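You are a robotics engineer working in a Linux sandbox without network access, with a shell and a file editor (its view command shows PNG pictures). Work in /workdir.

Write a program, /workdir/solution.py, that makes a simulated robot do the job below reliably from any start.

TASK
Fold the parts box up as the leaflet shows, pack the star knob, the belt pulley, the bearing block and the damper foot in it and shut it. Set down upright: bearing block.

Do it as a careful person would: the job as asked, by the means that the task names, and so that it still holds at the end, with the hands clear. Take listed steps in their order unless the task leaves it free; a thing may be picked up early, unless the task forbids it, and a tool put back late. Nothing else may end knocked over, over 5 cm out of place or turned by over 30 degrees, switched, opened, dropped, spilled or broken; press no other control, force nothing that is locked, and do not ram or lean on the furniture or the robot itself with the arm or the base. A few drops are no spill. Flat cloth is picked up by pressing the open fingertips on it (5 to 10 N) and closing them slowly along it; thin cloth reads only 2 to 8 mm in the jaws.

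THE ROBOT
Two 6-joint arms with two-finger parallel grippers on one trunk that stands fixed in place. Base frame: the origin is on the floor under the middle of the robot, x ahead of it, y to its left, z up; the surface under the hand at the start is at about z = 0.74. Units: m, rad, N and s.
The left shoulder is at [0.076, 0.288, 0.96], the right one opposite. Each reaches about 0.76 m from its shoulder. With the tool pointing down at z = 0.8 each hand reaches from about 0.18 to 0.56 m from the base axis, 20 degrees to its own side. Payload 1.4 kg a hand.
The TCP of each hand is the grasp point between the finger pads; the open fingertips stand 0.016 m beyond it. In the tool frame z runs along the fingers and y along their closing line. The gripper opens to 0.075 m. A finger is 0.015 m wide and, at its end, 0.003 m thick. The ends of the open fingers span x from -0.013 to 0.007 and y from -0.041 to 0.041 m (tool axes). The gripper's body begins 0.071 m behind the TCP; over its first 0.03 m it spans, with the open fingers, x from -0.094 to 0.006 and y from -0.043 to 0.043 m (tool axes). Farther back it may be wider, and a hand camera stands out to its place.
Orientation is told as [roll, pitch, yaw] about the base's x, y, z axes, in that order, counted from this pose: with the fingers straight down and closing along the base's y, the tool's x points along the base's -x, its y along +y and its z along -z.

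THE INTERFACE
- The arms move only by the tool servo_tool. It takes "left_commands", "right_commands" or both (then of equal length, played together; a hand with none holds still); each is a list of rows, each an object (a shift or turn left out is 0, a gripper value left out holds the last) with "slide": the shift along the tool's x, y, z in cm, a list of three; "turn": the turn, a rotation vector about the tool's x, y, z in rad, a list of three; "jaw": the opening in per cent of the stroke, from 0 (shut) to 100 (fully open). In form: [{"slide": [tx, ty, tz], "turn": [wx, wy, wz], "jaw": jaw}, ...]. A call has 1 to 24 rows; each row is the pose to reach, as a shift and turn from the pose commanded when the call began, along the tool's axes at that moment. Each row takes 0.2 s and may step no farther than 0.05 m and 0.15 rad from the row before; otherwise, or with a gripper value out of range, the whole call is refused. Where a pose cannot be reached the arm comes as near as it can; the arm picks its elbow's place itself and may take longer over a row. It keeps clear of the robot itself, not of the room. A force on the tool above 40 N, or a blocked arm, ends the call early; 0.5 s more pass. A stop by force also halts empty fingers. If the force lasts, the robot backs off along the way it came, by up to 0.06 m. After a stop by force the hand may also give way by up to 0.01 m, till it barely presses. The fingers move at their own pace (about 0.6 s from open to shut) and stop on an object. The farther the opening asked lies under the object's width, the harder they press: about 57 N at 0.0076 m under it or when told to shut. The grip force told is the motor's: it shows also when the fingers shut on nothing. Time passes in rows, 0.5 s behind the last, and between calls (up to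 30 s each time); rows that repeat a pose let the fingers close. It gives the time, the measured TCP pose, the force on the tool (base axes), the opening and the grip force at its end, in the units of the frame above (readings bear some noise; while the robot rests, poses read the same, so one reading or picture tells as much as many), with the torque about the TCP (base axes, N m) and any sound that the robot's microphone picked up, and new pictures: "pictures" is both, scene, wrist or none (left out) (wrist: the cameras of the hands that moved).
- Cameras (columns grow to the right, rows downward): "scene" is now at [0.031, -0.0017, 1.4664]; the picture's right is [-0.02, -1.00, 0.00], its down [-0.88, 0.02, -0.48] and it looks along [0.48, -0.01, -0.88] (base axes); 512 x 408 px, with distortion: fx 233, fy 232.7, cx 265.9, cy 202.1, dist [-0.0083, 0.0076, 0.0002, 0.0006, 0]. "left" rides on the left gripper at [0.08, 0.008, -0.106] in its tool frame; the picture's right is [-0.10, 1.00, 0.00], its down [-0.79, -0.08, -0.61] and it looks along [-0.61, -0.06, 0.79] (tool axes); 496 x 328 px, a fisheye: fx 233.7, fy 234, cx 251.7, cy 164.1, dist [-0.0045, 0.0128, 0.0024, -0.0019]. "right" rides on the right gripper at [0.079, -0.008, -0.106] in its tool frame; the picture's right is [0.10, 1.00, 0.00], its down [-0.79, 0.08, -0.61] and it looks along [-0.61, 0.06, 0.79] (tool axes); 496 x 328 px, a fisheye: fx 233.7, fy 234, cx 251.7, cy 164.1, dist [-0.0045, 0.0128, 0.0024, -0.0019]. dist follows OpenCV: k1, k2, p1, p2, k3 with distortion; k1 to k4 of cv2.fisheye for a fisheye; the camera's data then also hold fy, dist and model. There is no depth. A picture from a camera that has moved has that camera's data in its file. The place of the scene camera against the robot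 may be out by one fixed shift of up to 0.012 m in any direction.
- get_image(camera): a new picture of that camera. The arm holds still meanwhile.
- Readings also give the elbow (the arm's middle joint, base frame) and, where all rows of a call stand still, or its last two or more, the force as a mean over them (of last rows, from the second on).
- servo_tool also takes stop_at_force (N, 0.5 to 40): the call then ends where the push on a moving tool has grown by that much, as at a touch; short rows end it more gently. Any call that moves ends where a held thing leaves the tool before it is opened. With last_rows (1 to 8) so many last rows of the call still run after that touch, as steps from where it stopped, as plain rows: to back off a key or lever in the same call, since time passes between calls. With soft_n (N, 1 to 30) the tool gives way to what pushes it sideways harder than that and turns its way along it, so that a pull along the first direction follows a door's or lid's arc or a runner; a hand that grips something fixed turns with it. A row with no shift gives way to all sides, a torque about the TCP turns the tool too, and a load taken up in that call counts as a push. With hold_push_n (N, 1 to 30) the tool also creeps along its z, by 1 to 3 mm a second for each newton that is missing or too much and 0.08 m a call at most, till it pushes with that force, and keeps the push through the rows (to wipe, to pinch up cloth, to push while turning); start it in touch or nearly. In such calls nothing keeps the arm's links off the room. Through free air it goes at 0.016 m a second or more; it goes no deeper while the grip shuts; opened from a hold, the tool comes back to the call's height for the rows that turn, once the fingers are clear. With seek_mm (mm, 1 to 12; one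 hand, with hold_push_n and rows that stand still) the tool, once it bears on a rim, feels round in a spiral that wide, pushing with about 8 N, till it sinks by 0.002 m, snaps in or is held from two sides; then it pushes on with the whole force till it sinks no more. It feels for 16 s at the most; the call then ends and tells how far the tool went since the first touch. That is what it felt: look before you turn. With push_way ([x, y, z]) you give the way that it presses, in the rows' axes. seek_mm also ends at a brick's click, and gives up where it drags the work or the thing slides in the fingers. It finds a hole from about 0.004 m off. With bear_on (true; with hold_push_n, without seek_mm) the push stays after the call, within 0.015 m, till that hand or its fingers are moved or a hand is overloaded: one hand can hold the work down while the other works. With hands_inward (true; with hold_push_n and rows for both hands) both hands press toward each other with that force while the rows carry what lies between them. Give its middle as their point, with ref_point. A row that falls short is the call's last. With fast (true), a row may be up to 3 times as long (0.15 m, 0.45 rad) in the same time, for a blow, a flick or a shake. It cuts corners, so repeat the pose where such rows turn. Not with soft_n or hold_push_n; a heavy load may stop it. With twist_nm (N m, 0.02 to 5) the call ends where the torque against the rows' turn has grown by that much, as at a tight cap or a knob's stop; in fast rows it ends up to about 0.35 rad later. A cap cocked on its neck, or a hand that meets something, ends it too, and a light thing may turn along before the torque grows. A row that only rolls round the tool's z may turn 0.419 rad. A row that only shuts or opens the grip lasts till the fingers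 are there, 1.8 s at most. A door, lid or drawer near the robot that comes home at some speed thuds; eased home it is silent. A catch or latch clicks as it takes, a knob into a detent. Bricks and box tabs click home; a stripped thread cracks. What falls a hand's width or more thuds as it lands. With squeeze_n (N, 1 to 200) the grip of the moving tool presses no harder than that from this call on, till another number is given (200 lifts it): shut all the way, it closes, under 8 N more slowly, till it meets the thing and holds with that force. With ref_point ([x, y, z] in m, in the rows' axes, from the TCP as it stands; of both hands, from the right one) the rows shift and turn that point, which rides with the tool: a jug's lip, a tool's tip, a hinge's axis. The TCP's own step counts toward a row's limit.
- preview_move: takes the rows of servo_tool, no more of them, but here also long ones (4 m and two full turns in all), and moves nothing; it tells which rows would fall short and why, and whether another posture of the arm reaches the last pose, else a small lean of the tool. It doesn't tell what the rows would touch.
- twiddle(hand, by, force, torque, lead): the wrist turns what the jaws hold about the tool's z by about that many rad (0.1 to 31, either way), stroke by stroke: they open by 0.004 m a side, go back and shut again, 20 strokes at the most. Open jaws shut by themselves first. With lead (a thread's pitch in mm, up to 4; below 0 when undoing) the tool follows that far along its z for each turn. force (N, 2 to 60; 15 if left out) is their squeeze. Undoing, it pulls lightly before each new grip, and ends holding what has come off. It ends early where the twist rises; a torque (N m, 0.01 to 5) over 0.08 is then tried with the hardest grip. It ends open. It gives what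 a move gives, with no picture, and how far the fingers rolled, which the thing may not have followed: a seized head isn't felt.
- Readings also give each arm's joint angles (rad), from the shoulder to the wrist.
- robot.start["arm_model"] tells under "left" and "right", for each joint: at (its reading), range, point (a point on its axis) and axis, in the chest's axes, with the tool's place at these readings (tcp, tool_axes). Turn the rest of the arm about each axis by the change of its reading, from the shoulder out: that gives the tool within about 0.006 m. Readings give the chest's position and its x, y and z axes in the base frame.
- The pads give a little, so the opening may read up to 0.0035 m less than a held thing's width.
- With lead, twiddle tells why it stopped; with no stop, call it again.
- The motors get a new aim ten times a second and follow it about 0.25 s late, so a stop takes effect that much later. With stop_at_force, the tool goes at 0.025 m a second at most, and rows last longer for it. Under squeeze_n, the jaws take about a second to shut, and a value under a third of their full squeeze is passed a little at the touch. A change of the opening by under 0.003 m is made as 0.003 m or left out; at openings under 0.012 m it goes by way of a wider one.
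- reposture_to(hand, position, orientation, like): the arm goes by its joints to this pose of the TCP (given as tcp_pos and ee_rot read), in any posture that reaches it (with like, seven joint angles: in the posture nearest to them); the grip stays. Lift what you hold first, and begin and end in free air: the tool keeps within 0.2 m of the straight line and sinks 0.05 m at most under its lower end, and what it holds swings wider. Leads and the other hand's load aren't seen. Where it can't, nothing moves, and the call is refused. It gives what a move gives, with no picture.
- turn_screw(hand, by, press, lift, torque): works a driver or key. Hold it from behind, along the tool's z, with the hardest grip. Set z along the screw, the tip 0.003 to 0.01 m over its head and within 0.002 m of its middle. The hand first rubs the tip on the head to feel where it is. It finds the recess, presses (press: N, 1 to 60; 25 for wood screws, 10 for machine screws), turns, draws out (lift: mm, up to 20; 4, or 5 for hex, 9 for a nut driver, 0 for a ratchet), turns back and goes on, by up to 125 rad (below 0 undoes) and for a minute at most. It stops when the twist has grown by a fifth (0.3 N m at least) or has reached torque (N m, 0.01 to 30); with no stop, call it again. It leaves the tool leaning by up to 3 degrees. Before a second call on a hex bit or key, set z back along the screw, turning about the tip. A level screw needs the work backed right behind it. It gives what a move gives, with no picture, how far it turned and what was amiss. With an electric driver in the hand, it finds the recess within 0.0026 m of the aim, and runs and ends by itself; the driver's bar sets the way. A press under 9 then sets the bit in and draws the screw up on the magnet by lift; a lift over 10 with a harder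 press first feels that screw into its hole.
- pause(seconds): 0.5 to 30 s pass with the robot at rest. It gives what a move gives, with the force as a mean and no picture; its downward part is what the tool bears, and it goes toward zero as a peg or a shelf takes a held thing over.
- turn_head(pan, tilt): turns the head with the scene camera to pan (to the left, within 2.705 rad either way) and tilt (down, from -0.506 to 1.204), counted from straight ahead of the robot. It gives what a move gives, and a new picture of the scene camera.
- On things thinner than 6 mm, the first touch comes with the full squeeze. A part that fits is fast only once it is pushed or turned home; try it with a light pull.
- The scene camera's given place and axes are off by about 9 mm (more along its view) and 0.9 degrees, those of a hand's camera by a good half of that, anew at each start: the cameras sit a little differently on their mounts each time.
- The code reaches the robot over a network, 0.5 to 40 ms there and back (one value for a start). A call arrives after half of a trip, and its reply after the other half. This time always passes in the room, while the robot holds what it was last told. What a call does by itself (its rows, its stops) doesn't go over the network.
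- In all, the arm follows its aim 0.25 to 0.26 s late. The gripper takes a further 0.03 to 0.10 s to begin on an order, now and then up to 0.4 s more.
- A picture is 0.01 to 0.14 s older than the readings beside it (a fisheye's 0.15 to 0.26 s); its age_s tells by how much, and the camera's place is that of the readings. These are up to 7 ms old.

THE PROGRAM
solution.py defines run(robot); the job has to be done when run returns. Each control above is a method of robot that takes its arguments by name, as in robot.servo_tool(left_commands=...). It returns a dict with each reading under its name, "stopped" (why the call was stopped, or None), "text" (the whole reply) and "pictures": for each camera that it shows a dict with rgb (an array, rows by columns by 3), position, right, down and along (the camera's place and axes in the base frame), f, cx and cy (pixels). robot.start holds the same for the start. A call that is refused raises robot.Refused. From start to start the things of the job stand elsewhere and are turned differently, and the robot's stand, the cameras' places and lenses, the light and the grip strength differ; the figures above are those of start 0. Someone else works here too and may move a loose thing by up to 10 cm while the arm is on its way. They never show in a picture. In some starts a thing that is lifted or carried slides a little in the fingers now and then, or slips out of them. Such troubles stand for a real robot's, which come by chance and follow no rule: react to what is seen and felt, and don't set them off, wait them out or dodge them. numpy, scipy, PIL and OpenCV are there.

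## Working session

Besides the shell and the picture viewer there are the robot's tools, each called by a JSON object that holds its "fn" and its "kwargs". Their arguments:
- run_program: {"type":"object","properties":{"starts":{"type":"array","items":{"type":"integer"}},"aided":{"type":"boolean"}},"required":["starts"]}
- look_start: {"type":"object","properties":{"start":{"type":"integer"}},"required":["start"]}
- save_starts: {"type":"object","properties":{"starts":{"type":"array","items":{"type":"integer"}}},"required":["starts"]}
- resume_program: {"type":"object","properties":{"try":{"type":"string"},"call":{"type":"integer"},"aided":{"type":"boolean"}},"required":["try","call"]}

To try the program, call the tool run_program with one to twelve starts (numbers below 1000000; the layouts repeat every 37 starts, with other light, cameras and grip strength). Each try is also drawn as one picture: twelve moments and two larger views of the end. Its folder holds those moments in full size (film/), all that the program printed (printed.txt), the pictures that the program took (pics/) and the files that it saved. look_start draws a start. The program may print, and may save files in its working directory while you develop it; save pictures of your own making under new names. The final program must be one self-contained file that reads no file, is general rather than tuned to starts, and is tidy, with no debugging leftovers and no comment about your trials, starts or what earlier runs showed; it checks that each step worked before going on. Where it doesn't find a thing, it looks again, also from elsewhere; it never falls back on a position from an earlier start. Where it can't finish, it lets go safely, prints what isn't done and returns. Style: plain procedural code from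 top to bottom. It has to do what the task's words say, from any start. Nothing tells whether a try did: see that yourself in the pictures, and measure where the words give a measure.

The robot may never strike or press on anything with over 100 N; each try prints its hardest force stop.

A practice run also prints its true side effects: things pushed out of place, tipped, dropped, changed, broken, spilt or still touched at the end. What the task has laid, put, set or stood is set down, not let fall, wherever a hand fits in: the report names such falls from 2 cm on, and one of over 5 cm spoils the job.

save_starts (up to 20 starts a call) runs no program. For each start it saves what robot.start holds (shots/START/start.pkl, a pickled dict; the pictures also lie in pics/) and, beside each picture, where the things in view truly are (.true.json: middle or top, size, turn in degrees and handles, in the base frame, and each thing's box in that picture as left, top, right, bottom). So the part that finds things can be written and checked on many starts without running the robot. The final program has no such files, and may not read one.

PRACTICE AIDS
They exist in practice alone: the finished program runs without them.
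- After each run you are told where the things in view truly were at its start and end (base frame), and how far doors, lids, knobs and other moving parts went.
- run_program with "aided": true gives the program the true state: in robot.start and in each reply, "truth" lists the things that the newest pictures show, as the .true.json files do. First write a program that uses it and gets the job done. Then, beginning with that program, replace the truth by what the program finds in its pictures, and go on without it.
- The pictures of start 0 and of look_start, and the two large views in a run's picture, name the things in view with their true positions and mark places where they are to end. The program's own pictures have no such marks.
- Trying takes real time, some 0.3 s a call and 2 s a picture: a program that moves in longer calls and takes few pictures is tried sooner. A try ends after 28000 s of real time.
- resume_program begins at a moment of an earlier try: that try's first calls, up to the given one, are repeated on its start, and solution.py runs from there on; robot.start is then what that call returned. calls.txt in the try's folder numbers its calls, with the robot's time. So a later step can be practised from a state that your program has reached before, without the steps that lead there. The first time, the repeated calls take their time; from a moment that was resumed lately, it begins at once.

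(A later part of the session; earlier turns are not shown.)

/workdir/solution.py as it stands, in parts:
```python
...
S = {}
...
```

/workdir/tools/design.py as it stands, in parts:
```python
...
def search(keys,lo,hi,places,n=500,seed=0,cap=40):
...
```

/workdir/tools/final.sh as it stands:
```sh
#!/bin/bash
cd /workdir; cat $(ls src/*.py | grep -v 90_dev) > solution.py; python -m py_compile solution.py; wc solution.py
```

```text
truly, parts that move: parts box inner wall turns from 90 (shut) to 0 (open) degrees: -0 at the start, -0 to 103.5 on the way, 89.5 at the end; parts box wall top turns from 90 (shut) to 0 (open) degrees: -0 at the start, -0 to 97.8 on the way, 89.6 at the end; parts box front wall turns from 90 (shut) to 0 (open) degrees: -0 at the start, -0 to 90.8 on the way, 89.3 at the end; parts box left front ear turns from 90 (shut) to 0 (open) degrees: -0 at the start, -40.9 to 140.3 on the way, 89.6 at the end; parts box right front ear turns from 90 (shut) to 0 (open) degrees: -0 at the start, -30.7 to 146.1 on the way, 89.5 at the end; parts box left side turns from 90 (shut) to 0 (open) degrees: 0 at the start, 0 to 149.7 on the way, 90.5 at the end; parts box right side turns from 90 (shut) to 0 (open) degrees: 0 at the start, 0 to 147.2 on the way, 89.9 at the end; parts box left back ear turns from 90 (shut) to 0 (open) degrees: 0 at the start, -40.8 to 151.2 on the way, 89.8 at the end
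drag [10 -8 -1]; drag [11 -9  2]; miss r 7; err [-6.3  4.3  0.8] edge 303 taken 36
66:; 77:RS14; 88:LS12; 98:LS88 LBE-18 LFE-18; 108:RS86 RBE-14 RFE-14; 119:RS78 RFE86; 130:LS78 LFE82; 145:RS87 LS88 FW22; 166:LFE90 FW89 IW88 WT91; 181:LBE89; 196:RBE85; 243:BW38 LW61 RW61 FL67; 265:dam r20 [-1  0] ; 289:bea l28 [ 1 -3] ; 310:bel r28 [-3  3] ; 334:sta l12 [-2 -5] ; 338:; 350:; 382:RBE90 BW90 LID92 LW88(93) RW88(93) FL88 s0.41; The box is folded, packed and shut.

start 177: the program ran to its end; ended at 875 s after 376 calls; force stops 0; side effects: none; picture: runs/149_start177/film.png
truly, at the start (base frame, m): parts box middle [0.39, 0.199, 0.741], turned -111.0 degrees; star knob middle [0.289, 0.002, 0.756], turned -99.0 degrees; parts box inside top [0.392, 0.199, 0.743], turned -111.0 degrees; belt pulley middle [0.278, -0.069, 0.755], turned -99.0 degrees; bearing block middle [0.386, -0.013, 0.758], turned -9.0 degrees; damper foot middle [0.375, -0.084, 0.756], turned -99.0 degrees; parts box front wall middle [0.303, 0.232, 0.741], turned to -0.0 degrees (shut 90.0, open 0.0); parts box wall top middle [0.28, 0.241, 0.741], turned to -0.0 degrees (shut 90.0, open 0.0); parts box left front ear middle [0.339, 0.334, 0.741], turned to -0.0 degrees (shut 90.0, open 0.0); parts box left side middle [0.429, 0.3, 0.741], turned to 0.0 degrees (shut 90.0, open 0.0); parts box inner wall middle [0.257, 0.25, 0.741], turned to 0.0 degrees (shut 90.0, open 0.0); parts box right front ear middle [0.262, 0.132, 0.741], turned to -0.0 degrees (shut 90.0, open 0.0); parts box back wall middle [0.477, 0.166, 0.741], turned to -0.0 degrees (shut 90.0, open 0.0); order tray middle [0.333, -0.041, 0.747], turned -99.0 degrees; parts box right side middle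 [0.351, 0.098, 0.741], turned to 0.0 degrees (shut 90.0, open 0.0); parts box left back ear middle [0.515, 0.267, 0.741], turned to 0.0 degrees (shut 90.0, open 0.0)
truly, at the end (base frame, m): parts box inside top [0.388, 0.153, 0.743], turned -88.0 degrees; folded blue t-shirt middle [0.305, 0.645, 0.771], turned -89.0 degrees; blue t-shirt middle [0.338, -0.299, 0.777], its own corners (two of the hem, then the upper outer ends) [[0.314, -0.328, 0.745], [0.325, -0.269, 0.745], [0.308, -0.21, 0.745], [0.384, -0.345, 0.745]], the middle of its top edge [0.352, -0.272, 0.804], 19% lying open; folded blue t-shirt middle [0.315, 0.649, 0.75], turned -91.0 degrees; shirt basket middle [0.33, -0.29, 0.77], turned -90.0 degrees; parts box left side middle [0.383, 0.239, 0.763], turned to 90.1 degrees (shut 90.0, open 0.0); parts box left lid wing middle [0.386, 0.235, 0.765], turned to 87.5 degrees (shut 90.0, open 0.0); parts box wall top middle [0.318, 0.15, 0.785], turned to 89.0 degrees (shut 90.0, open 0.0); parts box front wall middle [0.315, 0.15, 0.763], turned to 89.3 degrees (shut 90.0, open 0.0); parts box lid middle [0.391, 0.153, 0.781], turned to 92.4 degrees (shut 90.0, open 0.0); parts box back wall middle [0.458, 0.156, 0.763], turned to 90.5 degrees (shut 90.0, open 0.0); box leaflet middle [0.646, 0.539, 0.873], turned -96.0 degrees
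truly, parts that move: parts box front wall turns from 90 (shut) to 0 (open) degrees: -0 at the start, -0 to 90.8 on the way, 89.3 at the end; parts box wall top turns from 90 (shut) to 0 (open) degrees: -0 at the start, -0 to 90.8 on the way, 89 at the end; parts box left front ear turns from 90 (shut) to 0 (open) degrees: -0 at the start, -32.5 to 141.6 on the way, 89.5 at the end; parts box left side turns from 90 (shut) to 0 (open) degrees: 0 at the start, 0 to 147.6 on the way, 90.1 at the end; parts box inner wall turns from 90 (shut) to 0 (open) degrees: 0 at the start, 0 to 103.9 on the way, 90 at the end; parts box right front ear turns from 90 (shut) to 0 (open) degrees: -0 at the start, -26 to 153.5 on the way, 89.5 at the end; parts box back wall turns from 90 (shut) to 0 (open) degrees: -0 at the start, -0.8 to 90.6 on the way, 90.5 at the end; parts box right side turns from 90 (shut) to 0 (open) degrees: 0 at the start, 0 to 145.4 on the way, 89.8 at the end
drag [ 0 -7 -2]; miss r 7; err [-7.3  4.4  0.9] edge 179 taken 51
59:; 70:RS14; 81:RS18 LS12; 91:LS87 LBE-14 LFE-14; 101:RS85 RBE-11 RFE-11; 112:RS76 RFE90; 123:LS78 LFE83; 138:RS85 LS87 FW18; 159:LFE90 FW89 IW88 WT91; 174:LBE90; 189:RBE84(90); 236:LS92 BW38 LW60 RW62 FL68; 261:bel l12 [-4 -6] ; 284:dam l28 [-4 -8] ; 304:bea l0 [-5 -4] ; 327:sta l36 [-1 -5] ; 331:; 343:; 375:RBE93 BW95 LID92 LW88 RW88 FL88; The box is folded, packed and shut.

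start 178: the program ran to its end; ended at 872 s after 378 calls; force stops 0; side effects: none; picture: runs/149_start178/film.png
truly, at the start (base frame, m): parts box middle [0.445, 0.286, 0.741], turned -89.0 degrees; star knob middle [0.511, -0.051, 0.756], turned 70.0 degrees; parts box inside top [0.447, 0.286, 0.743], turned -89.0 degrees; belt pulley middle [0.535, 0.017, 0.755], turned 70.0 degrees; bearing block middle [0.419, -0.018, 0.758], turned 160.0 degrees; damper foot middle [0.443, 0.05, 0.756], turned 70.0 degrees; parts box left front ear middle [0.348, 0.392, 0.741], turned to -0.0 degrees (shut 90.0, open 0.0); parts box front wall middle [0.352, 0.284, 0.741], turned to -0.0 degrees (shut 90.0, open 0.0); parts box wall top middle [0.327, 0.284, 0.741], turned to -0.0 degrees (shut 90.0, open 0.0); parts box inner wall middle [0.303, 0.283, 0.741], turned to 0.0 degrees (shut 90.0, open 0.0); parts box left side middle [0.444, 0.394, 0.741], turned to 0.0 degrees (shut 90.0, open 0.0); parts box right front ear middle [0.352, 0.176, 0.741], turned to -0.0 degrees (shut 90.0, open 0.0); blue t-shirt middle [0.438, -0.249, 0.777], its own corners (two of the hem, then the upper outer ends) [[0.414, -0.278, 0.745], [0.425, -0.219, 0.745], [0.408, -0.16, 0.745], [0.484, -0.295, 0.745]], the middle of its top edge [0.452, -0.222, 0.804], 19% lying open; parts box left back ear middle [0.536, 0.395, 0.741], turned to 0.0 degrees (shut 90.0, open 0.0); parts box back wall middle [0.539, 0.287, 0.741], turned to -0.0 degrees (shut 90.0, open 0.0); parts box right side middle [0.447, 0.177, 0.741], turned to 0.0 degrees (shut 90.0, open 0.0)
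truly, at the end (base frame, m): parts box inside top [0.39, 0.199, 0.743], turned -88.0 degrees; parts box left side middle [0.385, 0.285, 0.763], turned to 90.3 degrees (shut 90.0, open 0.0); parts box left lid wing middle [0.388, 0.282, 0.766], turned to 87.6 degrees (shut 90.0, open 0.0); parts box wall top middle [0.32, 0.196, 0.785], turned to 89.2 degrees (shut 90.0, open 0.0); parts box front wall middle [0.317, 0.196, 0.763], turned to 89.3 degrees (shut 90.0, open 0.0); folded blue t-shirt middle [0.405, 0.695, 0.771], turned -89.0 degrees; parts box lid middle [0.393, 0.199, 0.782], turned to 91.9 degrees (shut 90.0, open 0.0); blue t-shirt middle [0.438, -0.249, 0.777], its own corners (two of the hem, then the upper outer ends) [[0.414, -0.278, 0.745], [0.425, -0.219, 0.745], [0.408, -0.16, 0.745], [0.484, -0.295, 0.745]], the middle of its top edge [0.452, -0.222, 0.804], 19% lying open; folded blue t-shirt middle [0.415, 0.699, 0.75], turned -91.0 degrees; shirt basket middle [0.43, -0.24, 0.77], turned -90.0 degrees; parts box back wall middle [0.46, 0.202, 0.763], turned to 90.4 degrees (shut 90.0, open 0.0); parts box right lid wing middle [0.394, 0.117, 0.766], turned to 87.4 degrees (shut 90.0, open 0.0); parts box right side middle [0.392, 0.113, 0.763], turned to 89.5 degrees (shut 90.0, open 0.0)
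truly, parts that move: parts box left front ear turns from 90 (shut) to 0 (open) degrees: -0 at the start, -27.9 to 141.7 on the way, 89.6 at the end; parts box front wall turns from 90 (shut) to 0 (open) degrees: -0 at the start, -0 to 90.8 on the way, 89.3 at the end; parts box wall top turns from 90 (shut) to 0 (open) degrees: -0 at the start, -0 to 98 on the way, 89.2 at the end; parts box inner wall turns from 90 (shut) to 0 (open) degrees: 0 at the start, 0 to 104.3 on the way, 89.9 at the end; parts box left side turns from 90 (shut) to 0 (open) degrees: 0 at the start, 0 to 146.1 on the way, 90.3 at the end; parts box right front ear turns from 90 (shut) to 0 (open) degrees: -0 at the start, -24.4 to 150.9 on the way, 89.5 at the end; parts box left back ear turns from 90 (shut) to 0 (open) degrees: 0 at the start, -27.9 to 151.6 on the way, 89.8 at the end; parts box back wall turns from 90 (shut) to 0 (open) degrees: -0 at the start, -0.9 to 90.6 on the way, 90.4 at the end
drag [12  2 -1]; miss r 6; miss r 7; err [-7.1  3.5  0.7] edge 201 taken 99
58:; 69:RS13; 80:LS11; 90:LS86 LBE-12 LFE-12; 100:RS85 RBE-10 RFE-10; 111:RS76 RFE88; 122:LS76 LFE83; 137:RS85 LS86 FW21; 158:LFE90 FW89 IW88 WT91; 173:LBE89; 188:RBE85; 235:LS92 BW38 LW58 RW63 FL66; 260:sta l28 [-2 -4] ; 283:bel l28 [-2 -4] ; 306:dam l36 [-3 -5] ; 329:bea l12 [-2 -4] ; 333:; 345:; 377:RBE90 BW90 LID92 LW88 RW87 FL88; The box is folded, packed and shut.

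start 179: the program ran to its end; ended at 881 s after 378 calls; force stops 0; side effects: none; picture: runs/149_start179/film.png
truly, at the start (base frame, m): parts box middle [0.378, 0.031, 0.741], turned -76.0 degrees; star knob middle [0.294, -0.174, 0.756], turned -76.0 degrees; parts box inside top [0.38, 0.032, 0.743], turned -76.0 degrees; belt pulley middle [0.312, -0.244, 0.755], turned -76.0 degrees; bearing block middle [0.39, -0.15, 0.758], turned 14.0 degrees; damper foot middle [0.407, -0.22, 0.756], turned -76.0 degrees; parts box front wall middle [0.288, 0.009, 0.741], turned to -0.0 degrees (shut 90.0, open 0.0); parts box wall top middle [0.264, 0.003, 0.741], turned to -0.0 degrees (shut 90.0, open 0.0); parts box inner wall middle [0.24, -0.003, 0.741], turned to 0.0 degrees (shut 90.0, open 0.0); parts box left front ear middle [0.26, 0.113, 0.741], turned to -0.0 degrees (shut 90.0, open 0.0); blue t-shirt middle [0.338, -0.449, 0.777], its own corners (two of the hem, then the upper outer ends) [[0.314, -0.478, 0.745], [0.325, -0.419, 0.745], [0.308, -0.36, 0.745], [0.384, -0.495, 0.745]], the middle of its top edge [0.352, -0.422, 0.804], 19% lying open; order tray middle [0.352, -0.197, 0.747], turned -76.0 degrees; parts box left side middle [0.352, 0.136, 0.741], turned to 0.0 degrees (shut 90.0, open 0.0); shirt basket middle [0.33, -0.44, 0.77], turned -90.0 degrees; parts box right front ear middle [0.312, -0.096, 0.741], turned to -0.0 degrees (shut 90.0, open 0.0); parts box right side middle [0.404, -0.074, 0.741], turned to 0.0 degrees (shut 90.0, open 0.0)
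truly, at the end (base frame, m): parts box inside top [0.374, 0.07, 0.743], turned -87.0 degrees; folded blue t-shirt middle [0.305, 0.495, 0.771], turned -89.0 degrees; blue t-shirt middle [0.338, -0.449, 0.777], its own corners (two of the hem, then the upper outer ends) [[0.314, -0.478, 0.745], [0.325, -0.419, 0.745], [0.308, -0.36, 0.745], [0.384, -0.495, 0.745]], the middle of its top edge [0.352, -0.422, 0.804], 19% lying open; folded blue t-shirt middle [0.315, 0.499, 0.75], turned -91.0 degrees; shirt basket middle [0.33, -0.44, 0.77], turned -90.0 degrees; order tray middle [0.352, -0.197, 0.747], turned -76.0 degrees; box leaflet middle [0.595, 0.452, 0.873], turned -90.0 degrees; parts box left side middle [0.367, 0.156, 0.763], turned to 90.4 degrees (shut 90.0, open 0.0); parts box left lid wing middle [0.37, 0.152, 0.765], turned to 87.6 degrees (shut 90.0, open 0.0); parts box wall top middle [0.304, 0.066, 0.785], turned to 88.7 degrees (shut 90.0, open 0.0)
truly, parts that move: parts box front wall turns from 90 (shut) to 0 (open) degrees: -0 at the start, -0 to 90.6 on the way, 89.3 at the end; parts box wall top turns from 90 (shut) to 0 (open) degrees: -0 at the start, -0 to 97.8 on the way, 88.7 at the end; parts box inner wall turns from 90 (shut) to 0 (open) degrees: 0 at the start, 0 to 108.3 on the way, 90.4 at the end; parts box left front ear turns from 90 (shut) to 0 (open) degrees: -0 at the start, -28.8 to 146.3 on the way, 89.5 at the end; parts box left side turns from 90 (shut) to 0 (open) degrees: 0 at the start, 0 to 146.8 on the way, 90.4 at the end; parts box right front ear turns from 90 (shut) to 0 (open) degrees: -0 at the start, -42.9 to 148.2 on the way, 89.5 at the end; parts box right side turns from 90 (shut) to 0 (open)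 degrees: 0 at the start, 0 to 150.2 on the way, 89.9 at the end; parts box left back ear turns from 90 (shut) to 0 (open) degrees: 0 at the start, -28.7 to 151.8 on the way, 89.7 at the end
drag [-6 -7  1]; drag [-6 -7  1]; miss l 5; err [3.8 4.8 0.2] edge 191 taken -105
66:; 77:RS13; 88:LS12; 98:LS86 LBE-13 LFE-13; 108:RS88 RBE-19 RFE-19; 119:RS80 RFE87; 130:LS77(72) LFE86; 145:RS88 LS86 FW21; 166:FW89 IW88 WT91; 181:LBE89; 197:RBE85; 244:LS91 BW38 LW58 RW61 FL63; 258:glance0.38; 266:bel r12 [-1 -1] ; 286:sta r0 [-3  0] ; 309:bea r28 [0 0] ; 329:dam r28 [-2 -2] ; 333:; 345:; 377:RBE90 BW90 LID93 LW88 RW88(93) FL88; The box is folded, packed and shut.

start 180: the program ran to its end; ended at 898 s after 388 calls; force stops 0; side effects: none; picture: runs/149_start180/film.png
truly, at the start (base frame, m): parts box middle [0.428, 0.115, 0.741], turned -88.0 degrees; star knob middle [0.292, -0.097, 0.756], turned -109.0 degrees; parts box inside top [0.43, 0.115, 0.743], turned -88.0 degrees; belt pulley middle [0.269, -0.165, 0.755], turned -109.0 degrees; bearing block middle [0.385, -0.129, 0.758], turned -19.0 degrees; damper foot middle [0.362, -0.197, 0.756], turned -109.0 degrees; order tray middle [0.328, -0.147, 0.747], turned -109.0 degrees; parts box right front ear middle [0.336, 0.004, 0.741], turned to -0.0 degrees (shut 90.0, open 0.0); parts box inner wall middle [0.285, 0.111, 0.741], turned to 0.0 degrees (shut 90.0, open 0.0); parts box wall top middle [0.31, 0.111, 0.741], turned to -0.0 degrees (shut 90.0, open 0.0); parts box front wall middle [0.335, 0.112, 0.741], turned to -0.0 degrees (shut 90.0, open 0.0); parts box right side middle [0.431, 0.007, 0.741], turned to 0.0 degrees (shut 90.0, open 0.0); parts box left front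 ear middle [0.33, 0.22, 0.741], turned to -0.0 degrees (shut 90.0, open 0.0); blue t-shirt middle [0.388, -0.399, 0.777], its own corners (two of the hem, then the upper outer ends) [[0.364, -0.428, 0.745], [0.375, -0.369, 0.745], [0.358, -0.31, 0.745], [0.434, -0.445, 0.745]], the middle of its top edge [0.402, -0.372, 0.804], 19% lying open; shirt basket middle [0.38, -0.39, 0.77], turned -90.0 degrees; parts box right back ear middle [0.523, 0.009, 0.741], turned to 0.0 degrees (shut 90.0, open 0.0)
truly, at the end (base frame, m): parts box inside top [0.386, 0.084, 0.743], turned -86.0 degrees; blue t-shirt middle [0.388, -0.399, 0.777], its own corners (two of the hem, then the upper outer ends) [[0.364, -0.428, 0.745], [0.375, -0.369, 0.745], [0.358, -0.31, 0.745], [0.434, -0.445, 0.745]], the middle of its top edge [0.402, -0.372, 0.804], 19% lying open; folded blue t-shirt middle [0.355, 0.545, 0.771], turned -89.0 degrees; shirt basket middle [0.38, -0.39, 0.77], turned -90.0 degrees; folded blue t-shirt middle [0.365, 0.549, 0.75], turned -91.0 degrees; order tray middle [0.328, -0.147, 0.747], turned -109.0 degrees; parts box left side middle [0.378, 0.17, 0.763], turned to 90.8 degrees (shut 90.0, open 0.0); parts box left lid wing middle [0.381, 0.166, 0.765], turned to 87.6 degrees (shut 90.0, open 0.0); parts box wall top middle [0.316, 0.079, 0.785], turned to 89.4 degrees (shut 90.0, open 0.0)
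truly, parts that move: parts box right front ear turns from 90 (shut) to 0 (open) degrees: -0 at the start, -27.9 to 147.5 on the way, 89.5 at the end; parts box inner wall turns from 90 (shut) to 0 (open) degrees: 0 at the start, 0 to 105.1 on the way, 89.7 at the end; parts box wall top turns from 90 (shut) to 0 (open) degrees: -0 at the start, -0 to 97.6 on the way, 89.4 at the end; parts box front wall turns from 90 (shut) to 0 (open) degrees: -0 at the start, -0 to 90.6 on the way, 89.3 at the end; parts box right side turns from 90 (shut) to 0 (open) degrees: 0 at the start, 0 to 146.5 on the way, 90.2 at the end; parts box left front ear turns from 90 (shut) to 0 (open) degrees: -0 at the start, -34.9 to 147 on the way, 89.6 at the end; parts box right back ear turns from 90 (shut) to 0 (open) degrees: 0 at the start, -27.9 to 149.6 on the way, 89.6 at the end; parts box left side turns from 90 (shut) to 0 (open) degrees: 0 at the start, 0 to 148.2 on the way, 90.8 at the end
err [-1.1 -9.9 -1.8] edge 189 taken -54
54:; 65:RS13; 76:LS12; 86:LS87 LBE-16 LFE-16; 96:RS86 RBE-12 RFE-12; 107:RS76 RFE87; 118:LS77 LFE86; 133:RS86 LS87 FW21; 154:FW89 IW88 WT91; 169:LBE87(93); 184:RBE88(93); 231:BW38 LW60 RW62 FL66; packing: the bearing block has moved
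247:; 273:dam r-20 [ 4 -1] ; 297:sta l20 [ 1 -4] ; 318:bea r0 [ 1 -4] ; 339:bel r0 [ 3 -1] t10; 343:; 355:; 387:BW90 LID93 LW88 RW88 FL87; The box is folded, packed and shut.
```

```bash
cd /workdir && cp -r src old/src_149 && tools/final.sh && cat > tools/lint.py <<'E'
import ast,re,builtins,collections
src=open('/workdir/solution.py').read(); tree=ast.parse(src)
loads=collections.Counter(n.id for n in ast.walk(tree) if isinstance(n,ast.Name) and isinstance(n.ctx,ast.Load))
top=[]
for n in tree.body:
    if isinstance(n,(ast.FunctionDef,ast.ClassDef)): top.append(n.name)
    elif isinstance(n,(ast.Import,ast.ImportFrom)): top+=[a.asname or a.name for a in n.names]
    else: top+=[m.id for m in ast.walk(n) if isinstance(m,ast.Name) and isinstance(m.ctx,ast.Store) and not any(isinstance(k,ast.comprehension) and m in list(ast.walk(k.target)) for k in ast.walk(n))]
print('unused top',[t for t in top if not loads[t]]); print('dupes',[t for t,c in collections.Counter(top).items() if c>1])
for f in [n for n in ast.walk(tree) if isinstance(n,ast.FunctionDef)]:
    l={n.id for n in ast.walk(f) if isinstance(n,ast.Name) and isinstance(n.ctx,ast.Load)}
    s={n.id for n in ast.walk(f) if isinstance(n,ast.Name) and isinstance(n.ctx,ast.Store)}|{a.arg for a in f.args.args}
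    if s-l-{'_'}: print('unused in',f.name,s-l-{'_'})
for f in [n for n in tree.body if isinstance(n,ast.FunctionDef)]:
    l={n.id for n in ast.walk(f) if isinstance(n,ast.Name) and isinstance(n.ctx,ast.Load)}
    s={n.id for n in ast.walk(f) if isinstance(n,ast.Name) and isinstance(n.ctx,ast.Store)}|{a.arg for a in ast.walk(f) if isinstance(a,ast.arg)}|{n.name for n in ast.walk(f) if isinstance(n,(ast.FunctionDef,ast.ExceptHandler))}
    u=l-s-set(top)-set(dir(builtins))
    if u: print('UNDEFINED',f.name,u)
keys=collections.Counter(re.findall(r"S(?:\[|\.get\(|\.pop\(|\.setdefault\()'([a-z ]+)'",src)); print('S keys once',[k for k,c in keys.items() if c==1])
print('long',[i+1 for i,l in enumerate(src.split('\n')) if len(l)>150])
print('words',[(i+1,l.strip()[:90]) for i,l in enumerate(src.split('\n')) if re.search(r'truth|trial|start \d|runs?\b|open\(|pickle|TODO|debug',l)])
print('prints',[l.strip() for l in src.split('\n') if 'print(' in l])
E
python tools/lint.py; grep -n "^ *#" solution.py | cut -c1-170
```

```text
  2259  15611 110215 solution.py
unused top ['least_squares', 'run']
dupes []
unused in make_marks {'at', 'way'}
unused in fold_side {'attempt'}
unused in roll_front {'attempt'}
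unused in fold_back_ear {'attempt'}
unused in fold_lid {'attempt'}
unused in shut_lid {'attempt'}
S keys once []
long [1244, 1334, 1370, 1485, 1540, 2100]
words [(253, '"""name: (parent, point on the hinge, way the panel runs from it, outline starting and end'), (2241, 'def run(robot):')]
prints ["print('packing: %s' % trouble)", "print('%s: %s' % (what, trouble))", "print('The box is folded, packed and shut.')", "print('Stopped, as %s. Not done: %s.' % (trouble, ', '.join(name for name, _ in steps)))", "print('The hands could not be drawn back: %s' % trouble)"]
32:# ---------------------------------------------------------------- geometry
82:# ---------------------------------------------------------------- arms
249:# ---------------------------------------------------------------- the box
250:# Box frame: origin on the table under the middle of the floor, X to the box's right, Y toward the lid.
345:# ---------------------------------------------------------------- cameras
495:# ---------------------------------------------------------------- calibration
496:# Per arm: six joint offsets (degrees), the shift of its foot, and the shift and turn of its camera.
593:# ---------------------------------------------------------------- the table from above
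708:# ---------------------------------------------------------------- hands at the box
709:# A pose is (position, rotation, opening, load). Turns R are told in the box frame, counted from straight down:
710:# rz(90) has the camera toward the front, rx(+) tilts the hand toward the front and ry(+) toward the right.
864:# ---------------------------------------------------------------- seeing the folded box
865:# The brightness across each mark is foretold by casting rays at the panels, and compared with the picture's.
1051:# ---------------------------------------------------------------- looking
1104:# ---------------------------------------------------------------- the flat blank
1105:# Views for calibration, told for the right hand: point looked at, tilt to the front, tilt outward, turn, distance.
1268:# ---------------------------------------------------------------- folding the walls
1269:# Card keeps about 0.6 of a bend that is held for some seconds, so each crease is bent well beyond its final angle.
1516:# ---------------------------------------------------------------- folding the lid
1619:# ---------------------------------------------------------------- the parts
1620:# A part's place is x, y, yaw and the number of the way in which it lies. It is seen as the union of a few convex bodies.
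1787:# ---------------------------------------------------------------- packing
1788:# The hand leans about its closing line only: (nearly) as much when it sets a part down as when it took it, unless it is to right the part.
2030:# ---------------------------------------------------------------- shutting
2158:# ---------------------------------------------------------------- the job
```

```bash
cd /workdir && cat src/60_fold.py src/50_hands.py | head -c 29500
```

```text
# ---------------------------------------------------------------- folding the walls
# Card keeps about 0.6 of a bend that is held for some seconds, so each crease is bent well beyond its final angle.

TILTS = (0, 8, 16, 24, 31)


def fold(name):
    return S['folds'].get(name, 0)


def floor_hold(hand, x, y, R=None):
    """Poses for shut fingertips that hold the box down by its floor."""
    if R is None:
        R = easiest(hand, [rx(t) @ ry(-26 * SIDE[hand]) @ rz(90) for t in TILTS], lambda R: [pose((x, y, z), R) for z in (3, 75)])
    return lambda z=3, push=(0, 0, 0): pose((x, y, z), R, corner(R), 0, push)


def edge_finger(s, R):
    """Poses for the inner fingertip at a side's edge: on an arc about a hinge, pushing toward the hinge and along the arc."""
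    def arc(a, radius, inward=0, along=0, hinge=86.5, up=0):
        point = (s * (hinge + radius * cos(a) + 1.5 * sin(a)), 0, 1.5 + radius * sin(a) - 1.5 * cos(a) + up)
        return pose(point, R, corner(R, -15 * s), 30, (-s * (inward * cos(a) + along * sin(a)), 0, along * cos(a) - inward * sin(a)))
    return arc


def crease_side(s, attempt):
    """Pin a side wall to the table and lift the blank by its opposite edge, so that the wall stays a little raised.

    A flat edge is taken along by friction, the hand turning with it; a raised one lets the finger under.
    """
    hand, other, pin = HAND[-s], HAND[s], floor_hold(HAND[s], 101 * s, 0)
    flat = fold(hand + ' side') < 8
    radius, push = (216, 9 + 2 * attempt) if flat else (205, 0.5)

    def finger(tilt, a):
        return edge_finger(-s, rz(8 * s) @ rx(tilt) @ ry(-s * (15 - 0.85 * a if flat else 35)) @ rz(90))

    tilt = easiest(hand, (6, 14, 22), lambda t: [finger(t, a)(a, 216, hinge=-86.5) for a in (0, 38)])
    arc = finger(tilt, 0)
    travel(70, **{other: pin(15), hand: arc(0, 52, up=12)})
    settle(hand)
    go(other, pin(), pin(push=(0, 0, -20)), step=10)
    go(hand, *([arc(0, 49), arc(0, 49, 0, -2), arc(0, 42, 4, -2), arc(0, 42, push, -2)] if flat else [arc(0, 51, up=3), arc(0, 38, up=3)]), step=5)
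    move(**{other: [pin(push=(-0.4 * s * push, 0, -22))], hand: [arc(0, radius, push, -7 * flat, -86.5, 3 - 3 * flat)]})
    go(hand, *[finger(tilt, a)(a, radius, push, 1, -86.5) for a in (1, 10, 20, 29, 38)], step=20)
    call('pause', seconds=4)
    go(hand, *[finger(tilt, a)(a, radius, push * a / 30, 0, -86.5) for a in (30, 20, 12)], finger(tilt, 10)(10, 232, hinge=-86.5, up=25), step=15)
    go(other, pin(), pin(15), pin(60), step=10)
    S['folds'][other + ' side'] = 18


def fold_side(s, attempt):
    """Get a finger under a side wall's edge and bend the wall far in."""
    hand, other, name = HAND[s], HAND[-s], HAND[s] + ' side'
    straighten(flat_place())
    hold = floor_hold(other, 45 if s < 0 else -36, 0)
    tilt = easiest(hand, TILTS, lambda t: [pose((x * s, 0, z), rx(t) @ ry(by * s) @ rz(90), (0, -15 * s, 16))
                                           for x, z, by in ((120, 70, 35), (55, 20, 44))])
    arc = edge_finger(s, rx(tilt) @ ry(35 * s) @ rz(90))

    def over(a, push):
        return against(name, {name: a}, (s * 120.5, 0), rx(tilt) @ ry((35 + max(a - 85, 0) / 7) * s) @ rz(90), 30, -s, push)

    travel(85, **{other: hold(10), hand: arc(0, 52, up=12)})
    go(other, hold(), hold(push=(0, 0, -22)), step=10)
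    go(hand, arc(0, 50, up=3), arc(0, 38, 2, up=3), arc(15, 38, 3, 2), arc(30, 36, 2, 3), step=6)
    go(hand, *[arc(a, 34, 0, 4.5) for a in range(45, 80, 10)], *[over(a, 5.5) for a in range(85, 136, 10)], over(147, 10), over(156, 11.5), STAY, step=8)
    if norm(where(hand)[0] - aim(hand)[0]) < 9:
        go(hand, over(156, 11.5 - np.clip(1.6 * (norm(force(hand)) - 19), 0, 6)))
    call('pause', seconds=6)
    go(hand, *[over(a, 0) for a in range(145, 80, -15)], arc(0, 34, up=70), step=12)
    go(other, hold(), hold(70))
    S['folds'].update({name: 86, hand + ' front ear': -15, hand + ' back ear': -15})


def sweep_ear(hand, name, at_angle):
    """Bend an ear far in with the shut fingertips; at_angle(angle, push, off) gives their pose."""
    first, top = fold(name) - 14, 152
    travel(100, **{hand: at_angle(first, 0, 10)})
    go(hand, *[at_angle(a, 1, 0) for a in np.linspace(first, top, int((top - first) / 8) + 2)], step=10)
    call('pause', seconds=6)
    go(hand, *[at_angle(a, 0, 0) for a in np.linspace(top, 72, 9)], shifted(at_angle(72, 0, 2), (0, 0, 65)), step=15)
    S['folds'][name] = 84


def fold_front_ear(s, attempt):
    """The ear is started with the fingertips alone, low down; else the side leans in and the ear catches on the front wall."""
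    hand, other, name = HAND[s], HAND[-s], HAND[s] + ' front ear'
    straighten(flat_place())
    hold = floor_hold(other, -28 * s, 25)

    def touch(a, R, push=0, off=0):
        late = np.clip((a - 50) / 40, 0, 1)
        return against(name, {**S['folds'], name: a}, (s * (96 + 20 * late), -116.2 + 10 * late), sided(s, R), 0, 0, push, off)

    def starting(*tilts):
        return lambda a, *args: touch(a, rx(np.interp(a, (0, 44), tilts)) @ ry(32) @ rz(np.interp(a, (0, 44), (76, 48))), *args)

    def sweeping(back, yaw):
        return lambda a, *args: touch(a, rx(14 - back + max(a, 0) / 7.5) @ ry(31 - max(a, 0) / 11.5) @ rz(128 + yaw + max(a, 0) / 2.9), *args)

    start = easiest(hand, [starting(*c) for c in ((-4, 6), (-8, 3), (-12, 0))], lambda at: [at(a) for a in (-25, 0, 20, 44)])
    sweep = easiest(hand, [sweeping(*c) for c in ((0, 0), (6, 0), (6, 15), (12, 10), (-4, -10))[attempt:]], lambda at: [at(a) for a in (10, 50, 90, 150)])
    ready = (start if fold(name) < 25 else sweep)(fold(name) - 14, 0, 10)
    travel(85, **{other: hold(10), hand: shifted(ready, (0, 0, 75))})
    go(other, hold(), hold(push=(0, 0, -15)), step=10)
    if fold(name) < 25:
        go(hand, ready)
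        go(hand, *[start(a, 1) for a in np.linspace(fold(name) - 8, 44, 9)], *[STAY] * 6, start(25), start(8, 0, 8), step=10)
        S['folds'][name] = 24
    sweep_ear(hand, name, sweep)
    go(other, hold(), hold(70))


def take_wall(hand, y, tilt):
    """Grip the side wall on the hand's own side from above. Gives a function for the grip's pose."""
    s = -SIDE[hand]
    R = easiest(hand, [rx(tilt + more) @ rz(90) for more in (0, 6)], lambda R: [pose((86 * s, y, z), R) for z in (10, 60)])

    def grip(opening=0):
        return pose((86 * s, y, 25), R, (0, 0, 0), opening)

    travel(90, **{hand: shifted(grip(26), (0, 0, 50))})
    settle(hand)
    go(hand, grip(26), step=15)
    jaws(**{hand: 0})
    if not 0.5 < gap(hand) < 8:
        raise Trouble('the side wall is not between the fingers')
    return grip


def leave_wall(hand, grip):
    jaws(**{hand: 26})
    go(hand, shifted(grip(26), (0, 0, 55)))


def slide_box(hand, grip, goal):
    """Bring the box, held by a wall, to another place."""
    S['places'].append(goal)
    go(hand, shifted(grip(), (0, 0, 1)), grip(), step=15)


def straighten(goal):
    """If the box has slid off its work place, take it by the left wall and bring it back."""
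    off = S['places'][-1] - goal
    if fold('left side') > 70 and (norm(off[:2]) > 16 or abs(wrap(off[2])) > 7):
        travel(right=aside('right'))
        grip = take_wall('left', 0, 5)
        slide_box('left', grip, goal)
        leave_wall('left', grip)
        look()


def nudge_right_side():
    """Push the right side wall fully upright, so that its ear lies below the rim."""
    def at_angle(R, a, off=0):
        return against('right side', {'right side': a}, (121, -30), R, 0, 0, 0, off)

    R = easiest('right', [rx(t) @ ry(32) @ rz(90) for t in TILTS], lambda R: [shifted(at_angle(R, 75, 8), (0, 0, z)) for z in (0, 50)])
    travel(85, right=at_angle(R, 75, 8))
    go('right', at_angle(R, 88), at_angle(R, 97), STAY, at_angle(R, 75, 8), shifted(at_angle(R, 75, 8), (15, 0, 50)), step=6)


def crease_front(attempt):
    """Tip the box forward, so that the table bends the front wall up and a finger can get under it."""
    travel(right=aside('right'))
    grip = take_wall('left', -38, -15)
    slide_box('left', grip, work_place('front'))
    if fold('front') < 15:
        top = 50 + 4 * attempt
        go('left', *[pitched(grip(), a, 3) for a in np.linspace(0, top, 5)], step=10)
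        call('pause', seconds=3)
        go('left', *[pitched(grip(), a, 1) for a in np.linspace(top, 0, 6)], step=15)
        S['folds']['front'] = 22
    nudge_right_side()
    leave_wall('left', grip)


def roll_front(attempt):
    """Raise the front wall, roll the inner wall over the ears and squeeze the two together."""
    straighten(work_place('front'))
    hold = floor_hold('left', -38, 32, lean(-158, 25, 43))
    x, out = easiest('right', ((35, 28), (39, 31)), lambda c: [pose((c[0], -68, z), ry(c[1]) @ rz(180)) for z in (5, 50)])
    leaning, upright = ry(out) @ lean(-90, 8, 180), ry(out) @ rz(180)

    def under(front, rim, inner, along, push=2):
        opening = np.clip(front * 0.6, 14, 46) if rim < 10 else 46 - rim / 18
        return against('inner', {'front': front, 'rim': rim, 'inner': inner}, (x, -121.5 - along), leaning, opening, -1, push)

    def astride(opening, z, push=0):
        return pose((x, -74, z), upright, corner(upright, opening / 2), opening, (0, 0, -push))

    travel(100, left=hold(10), right=pose((x, -174, 17), leaning, (0, -7, 16), 14))
    go('left', hold(), hold(push=(0, 0, -20)), step=10)
    go('right', pose((x, -71 - 90 * cos(fold('front')), 12), leaning, (0, -7, 16), 14), step=8)
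    go('right', *[under(*key) for key in ((45, 6, 5, 27), (70, 8, 7, 30), (88, 8, 7, 33), (90, 15, 12, 33, 4), (90, 35, 13, 33, 4),
                                          (90, 55, 14, 31, 4), (90, 75, 15, 28, 5))], step=6)
    S['folds'].update(front=90, rim=80, inner=100)
    go('right', astride(37, 40, 7), astride(35, 31, 7), astride(33, 22, 6), astride(31, 12, 5), astride(30, 3.5, 4), STAY, step=5, squeeze_n=200)
    go('right', astride(20, 3.5, 2), astride(10, 3.5, 2), step=3)
    jaws(200, right=6)
    press = rim_press('left', -62, 33)
    go('left', hold(), shifted(hold(54), (-26, 0, 0)), shifted(press(62), (-25, 45, 0)), press(56))
    settle('left')
    go('left', press(49), press(47, 10), press(46, 22), step=10)
    for opening in (10.5, 13, 6) * 3:
        if S['heard'].count('click') < 2:
            jaws(200, right=opening)
    wide = 24 if 'click' in S['heard'] else 50
    move(right=[(*astride(10, 5)[:2], wide, NO_LOAD)] + [STAY] * 3, left=[press(46, 28)])
    move(right=[backed(astride(10, 5), 90, wide)], left=[press(46, 36)])
    call('pause', seconds=4)
    go('left', press(47), shifted(press(80), (-30, 0, 20)))


def rim_press(hand, x, out):
    """Poses for shut fingertips that bear on the front wall's rim."""
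    R = easiest(hand, [rx(t) @ ry(-SIDE[hand] * (out + t / 2)) @ rz(90) for t in (0, 5, 10, 15, 20)], lambda R: [pose((x, -68, z), R) for z in (45, 80)])
    return lambda z, push=0: pose((x, -65.5, z), R, jaw=0, push=(0, 0, -push))


def press_rim(hand, press):
    """Press the rim until the inner wall's tabs click into the floor."""
    settle(hand)
    go(hand, press(49), press(47, 10), press(46, 20), press(46, 28), STAY, STAY, step=10)
    call('pause', seconds=2)
    go(hand, press(47), press(80), step=10)
    S['folds'].update(front=90, rim=90, inner=90)


def seat_front(attempt):
    press = rim_press('left', (-30, 10, -50)[attempt % 3], 10)
    travel(80, right=aside('right'), left=press(56))
    press_rim('left', press)


def fold_back_ear(s, attempt):
    hand, other, name = HAND[s], HAND[-s], HAND[s] + ' back ear'
    turns = [rx(t) @ turn(np.radians([25, 28, 0] if s > 0 else [3, -15, 0])) @ rz(78) for t in TILTS]
    travel(**{hand: aside(hand)})
    grip = take_wall(other, -30, 10) if s > 0 else take_wall(other, -15, 30)
    slide_box(other, grip, work_place('lid'))
    R = easiest(hand, turns, lambda R: [pose((x * s, y, z), R) for x, y in ((108, 105), (70, 110)) for z in (20, 80)])
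    sweep_ear(hand, name, lambda a, push, off: against(name, {**S['folds'], name: a}, (108 * s, 106.2), R, 0, 0, push, off))
    travel(**{hand: aside(hand)})
    leave_wall(other, grip)


# ---------------------------------------------------------------- folding the lid

def wing_grip(s, folds, opening=0):
    heading = 70 if s > 0 else np.interp(S['places'][-1][1], (100, 225), (66, 47))
    return pinch(HAND[s] + ' wing', folds, (105 * s, 200), -90 - s * heading, s, opening)


def flap_grip(folds, opening=0):
    return pinch('flap', folds, (-44, 276), -56, -1, opening)


UPRIGHT = {'back': 72, 'lid': 18}


def raise_lid():
    """The left hand tips the box a little; the right one forks the right wing, raises back wall and lid, and grips the wing."""
    travel(right=aside('right'))
    grip = take_wall('left', -30, 10)
    slide_box('left', grip, work_place('lid'))
    start, end = turn(np.radians([32, 46, 0])) @ rz(60), here()[1].T @ wing_grip(1, UPRIGHT)[1] @ DOWN

    def fork(tip, angle, off=0):
        late = (angle / 90) ** 2
        R = rx(-tip) @ blend(start, end, late)
        return pitched(against('right wing', {'back': 0.8 * angle, 'lid': 0.2 * angle}, (96 - 8 * late, 182 + 15 * late), R, 60 - 40 * late, -1, min(angle / 10, 1.5), off), tip)

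    go('left', pitched(grip(), 18), step=15)
    travel(120, right=shifted(fork(18, 0, 6), (45, 0, 0)))
    go('right', fork(18, 0, 6), step=15)
    steps = ((18, 0), (18, 8), (9, 20), (0, 34), (0, 45), (0, 60), (0, 70), (0, 80), (0, 90))
    S['folds'].update(UPRIGHT)
    move(left=[pitched(grip(), tip) for tip, _ in steps], right=[fork(*key) for key in steps], step=15)
    if (where('left')[0] - aim('left')[0])[2] > 6:
        raise Trouble('the side wall has slid in the fingers')
    go('right', wing_grip(1, S['folds'], 14))
    jaws(right=0)
    if not 1 < gap('right') < 8:
        raise Trouble('the right wing is not between the fingers')
    steps = np.linspace(S['places'][-1], work_place('wings'), 4)[1:]
    for place in steps:
        S['places'].append(place)
        move(left=[grip()], right=[wing_grip(1, S['folds'])], step=15)
    leave_wall('left', grip)
    go('left', shifted(grip(), (-70, -15, 75), 34))


def swing_wing(s):
    hand, name, top = HAND[s], HAND[s] + ' wing', 112
    go(hand, *[wing_grip(s, {**UPRIGHT, name: a}) for a in np.linspace(0, top, 10)], STAY, step=15)
    call('pause', seconds=5)
    go(hand, *[wing_grip(s, {**UPRIGHT, name: a}) for a in np.linspace(top, 62, 5)], step=15)
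    S['folds'][name] = 62


def swing_flap(t):
    """The left hand's pose at the share t of the flap's swing; it keeps the lid taut, as the flap's crease would buckle it."""
    B, slope = here()[1], 86 - 35 * t
    p, R, _, _ = flap_grip({'back': 72 - 23 * t, 'lid': 18 - 16 * t, 'flap': 114 * t})
    return p, R, 0, np.r_[B @ vec(0, cos(slope), sin(slope)) * 1.5 * t, B[:, 0] * 600 * t]


def take_edge(hand, grip, what):
    """Come at a panel from its free edge and grip it."""
    travel(backed(grip, 45)[0][2] - TABLE, **{hand: backed(grip, 45, 34)})
    settle(hand)
    go(hand, backed(grip, 0, 34), step=15)
    jaws(50, **{hand: 0})
    if not 0.5 < gap(hand) < 8:
        raise Trouble(what + ' is not between the fingers')


def fold_lid(attempt):
    """Raise the lid and crease its wings and its flap."""
    raise_lid()
    take_edge('left', wing_grip(-1, S['folds']), 'the left wing')
    swing_wing(-1)
    swing_wing(1)
    jaws(left=22)
    go('left', backed(wing_grip(-1, S['folds'], 22), 45))
    take_edge('left', flap_grip(UPRIGHT), 'the flap')
    jaws(right=22)
    go('right', backed(wing_grip(1, S['folds'], 22), 45))
    hold = floor_hold('right', 32, -30, rx(22) @ ry(24) @ rz(90))
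    travel(120, right=hold(15))
    go('right', hold(), hold(push=(0, 0, -14)), step=10)
    S['folds'].update(back=49, lid=2)
    go('left', *[swing_flap(t) for t in np.linspace(0, 1, 10)], STAY, step=15)
    call('pause', seconds=5)
    S['folds'].update(back=46, lid=5, flap=66)
    go('left', flap_grip({**S['folds'], 'flap': 92}), flap_grip(S['folds']), step=15)
    jaws(left=30)
    move(left=[backed(flap_grip(S['folds'], 30), 50)], right=[hold(), hold(70)])


def work_place(stage):
    """Where the box is to stand: as far right as the things there allow, and far enough from the table's edge."""
    least, over_edge, beside = {'flat': (402, 100, 157), 'front': (432, 112, 119), 'lid': (365, 74, 129),
                                'wings': (360, 47, 117), 'shut': (385, 80, 101)}[stage]
    y = max(S['taken'] + beside, 70)
    least += np.interp(y, (130, 230), (18, 0)) * (stage in ('flat', 'front'))
    return vec(max(least, S['edge'] + over_edge), y, -90 + (min(8 + y / 16, 17) if stage == 'wings' else 0))


# ---------------------------------------------------------------- hands at the box
# A pose is (position, rotation, opening, load). Turns R are told in the box frame, counted from straight down:
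# rz(90) has the camera toward the front, rx(+) tilts the hand toward the front and ry(+) toward the right.

HAND = {1: 'right', -1: 'left'}
MIRROR = np.diag([-1.0, 1.0, 1.0])
FINGER = np.array([(6 - u * (13 + h), v * (2.6 + 0.27 * h), 16 - h)
                   for h in np.arange(0, 72, 1.5) for u in np.linspace(0, 1, 8) for v in (0, 1)])
BODY = np.array([(x, y, z) for x in (-97, 10) for y in (-62, 62) for z in (-50, -95)] + [(102, 0, -100), (102, 0, -132), (0, 45, 10), (0, -45, 10)])


def here():
    return box_frame(S['places'][-1])


def sided(s, R):
    """A turn for the right hand (s = 1), or its mirror image for the left one (s = -1)."""
    return R if s > 0 else MIRROR @ R @ MIRROR @ rz(180)


def lean(toward, by, yaw):
    return rz(toward) @ ry(by) @ rz(yaw - toward)


def blend(R0, R1, share):
    return R0 @ turn(turn_of(R0.T @ R1) * np.clip(share, 0, 1))


def corner(R, y=0):
    """The lower corner of a fingertip."""
    return min(((6, y, 16), (-7, y, 16)), key=lambda at: (R @ DOWN @ at)[2])


def pose(point, R, at=(0, 0, 16), jaw=None, push=(0, 0, 0)):
    """The pose that has the tool's point `at` on a point of the box frame and pushes there."""
    c, B = here()
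    R, F = B @ R @ DOWN, B @ vec(*push)
    return c + B @ vec(*point) - R @ vec(*at), R, jaw, np.r_[F, np.cross(R @ vec(*at), F)]


def shifted(p, by, jaw=None):
    """A pose moved along the box's axes, without its load."""
    return p[0] + here()[1] @ vec(*by), p[1], p[2] if jaw is None else jaw, NO_LOAD


def backed(p, by, jaw=None):
    """A pose drawn back along the fingers, without its load."""
    return p[0] - p[1][:, 2] * by, p[1], p[2] if jaw is None else jaw, NO_LOAD


def pitched(p, angle, up=0):
    """A pose carried along when the box is tipped forward about its front crease."""
    c, B = here()
    pivot, W = c + B @ vec(0, -72, 0), B @ rx(angle) @ B.T
    return pivot + W @ (p[0] - pivot) + UP * up, W @ p[1], p[2], p[3]


def spot(name, folds, x, y, z=0):
    R, t = frames(folds)[name]
    return t + R @ vec(x, y, z)


def finger_points(opening, fingers=(-1, 1)):
    return np.vstack([(FINGER + [0, opening / 2, 0]) * [1, s, 1] for s in fingers])


def against(name, folds, at, R, opening=0, finger=0, push=0, off=0):
    """The pose at which a finger (0: both) just bears on a panel's outer face, with its tip over the point `at` of the blank."""
    Rp, t = frames(folds)[name]
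    tip = vec(0, finger * opening / 2, 16)
    points = (finger_points(opening, [finger] if finger else [-1, 1]) - tip) @ (R @ DOWN).T @ Rp + vec(*at, 0)
    outline = np.array(PANELS[name][3], float)[[0, 1, 10, 11] if name == 'inner' else slice(None)]
    way, d = unit(np.roll(outline, -1, 0) - outline), points[:, None, :2] - outline
    depth = points[(way[:, 0] * d[..., 1] - way[:, 1] * d[..., 0] > 0).all(1), 2].max()
    return pose(t + Rp @ vec(*at, -depth - off), R, tip, opening, Rp[:, 2] * push)


def pinch(name, folds, at, heading, flip, opening=0):
    """The pose that has a panel between the pads, the fingers pointing along it in the direction heading of the blank."""
    Rp, t = frames(folds)[name]
    z, y = vec(cos(heading), sin(heading), 0), UP * flip
    return pose(t + Rp @ vec(*at, 1.5), Rp @ np.stack([np.cross(y, z), y, z], 1) @ DOWN, (0, 0, 0), opening)


def two_tips(a, b, push_a, push_b, pitch):
    """The pose with one fingertip on a and the other on b, each pushing, and the camera toward the front."""
    c, B = here()
    y, opening = unit(b - a), norm(b - a)
    z = unit(np.cross(y, vec(0, cos(pitch), sin(pitch))))
    R = B @ np.stack([np.cross(y, z), y, z], 1)
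    load = sum(np.r_[B @ F, np.cross(R @ vec(0, s * opening / 2, 16), B @ F)] for F, s in ((push_a, -1), (push_b, 1)))
    return c + B @ (a + b) / 2 - R[:, 2] * 16, R, opening, load


def on_map(layer, points):
    return sample(layer, (points[..., 1::-1] - [MAP_Y[0, 0], MAP_X[0, 0]]) / CELL, edge=cv2.BORDER_REPLICATE)


def room(hand, poses):
    """How far the arm stays from its limits (rad) and the hand from the robot's plate, its shoulder and the leaflet's stand (dm)."""
    joints, margins = zip(*[motor_joints(hand, *p[:2]) for p in poses])
    body = np.array([p + BODY @ R.T for p, R in (pose_for(hand, q) for q in joints)])
    plate = norm(body - np.clip(body, [-300, -500, 785], [163, 500, 862])).min() - 8
    shoulder = norm((body - SHOULDER[hand])[..., :2]).min() - 85
    stand = on_map(S['stand'], body - (body[..., 2:] - TABLE) * [0.55, 0, 0]).min() if 'stand' in S else 99
    return min(*margins, plate / 100, shoulder / 100, stand / 100)


def easiest(hand, choices, poses_for):
    """The first choice that leaves the arm ample room at all its poses, or else the one that leaves the most."""
    return max(choices, key=lambda choice: min(room(hand, poses_for(choice)), 0.25))


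def jaws(squeeze=40, **openings):
    """Open or shut the fingers where the hands stand."""
    move(**{hand: [(None, None, opening, None)] + [STAY] * 3 for hand, opening in openings.items()}, squeeze_n=squeeze)


def way_between(hand, start, goal, over):
    """Poses through free air: straight, or if need be by way of a height over the table, turning as the joints would."""
    (p0, R0), (p1, R1, opening) = start[:2], goal[:3]
    a, b = [easiest(hand, [vec(*p[:2], max(p[2], TABLE + over)) + unit(SHOULDER[hand] - p) * [k, k, 0] * (p[2] < TABLE + over) for k in (0, 10, 20)],
                    lambda c: [(c, R)]) for p, R in ((p0, R0), (p1, R1))]
    qa, qb = motor_joints(hand, a, R0)[0], motor_joints(hand, b, R1)[0]
    across = []
    for t in (0.2, 0.4, 0.6, 0.8):
        (swung, R), straight = true_pose(hand, qa + (qb - qa) * t, S['cal'][hand]), a + (b - a) * t
        swung[2] = max(swung[2], straight[2])
        across.append(easiest(hand, [(straight + (swung - straight) * k, R, None, NO_LOAD) for k in (0, 0.5, 1)], lambda p: [p]))
    return [(a, R0, None, NO_LOAD), (a, R0, opening, NO_LOAD), *across, (b, R1, opening, NO_LOAD), (p1, R1, opening, NO_LOAD)]


def travel(over=0, **goals):
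    move(**{hand: way_between(hand, aim(hand), goal, over) for hand, goal in goals.items()}, step=40)


def parked(hand):
    return vec(215, 470 * SIDE[hand], 960), rz(20 * SIDE[hand]) @ DOWN, None, NO_LOAD


def park(*hands):
    """Draw the hands back beside the robot; by the joints, where the direct way is barred."""
    try:
        travel(130, **{hand: parked(hand) for hand in hands})
    except Halted:
        let_go()
        for hand in hands:
            S['aim'][hand] = motor_joints(hand, *parked(hand)[:2])[0]
            anchor(hand)


def aside(hand):
    """Out of the other hand's way, and not far."""
    return vec(330, S['places'][-1][1] * 0.6 + SIDE[hand] * 320, 930), DOWN, None, NO_LOAD
```

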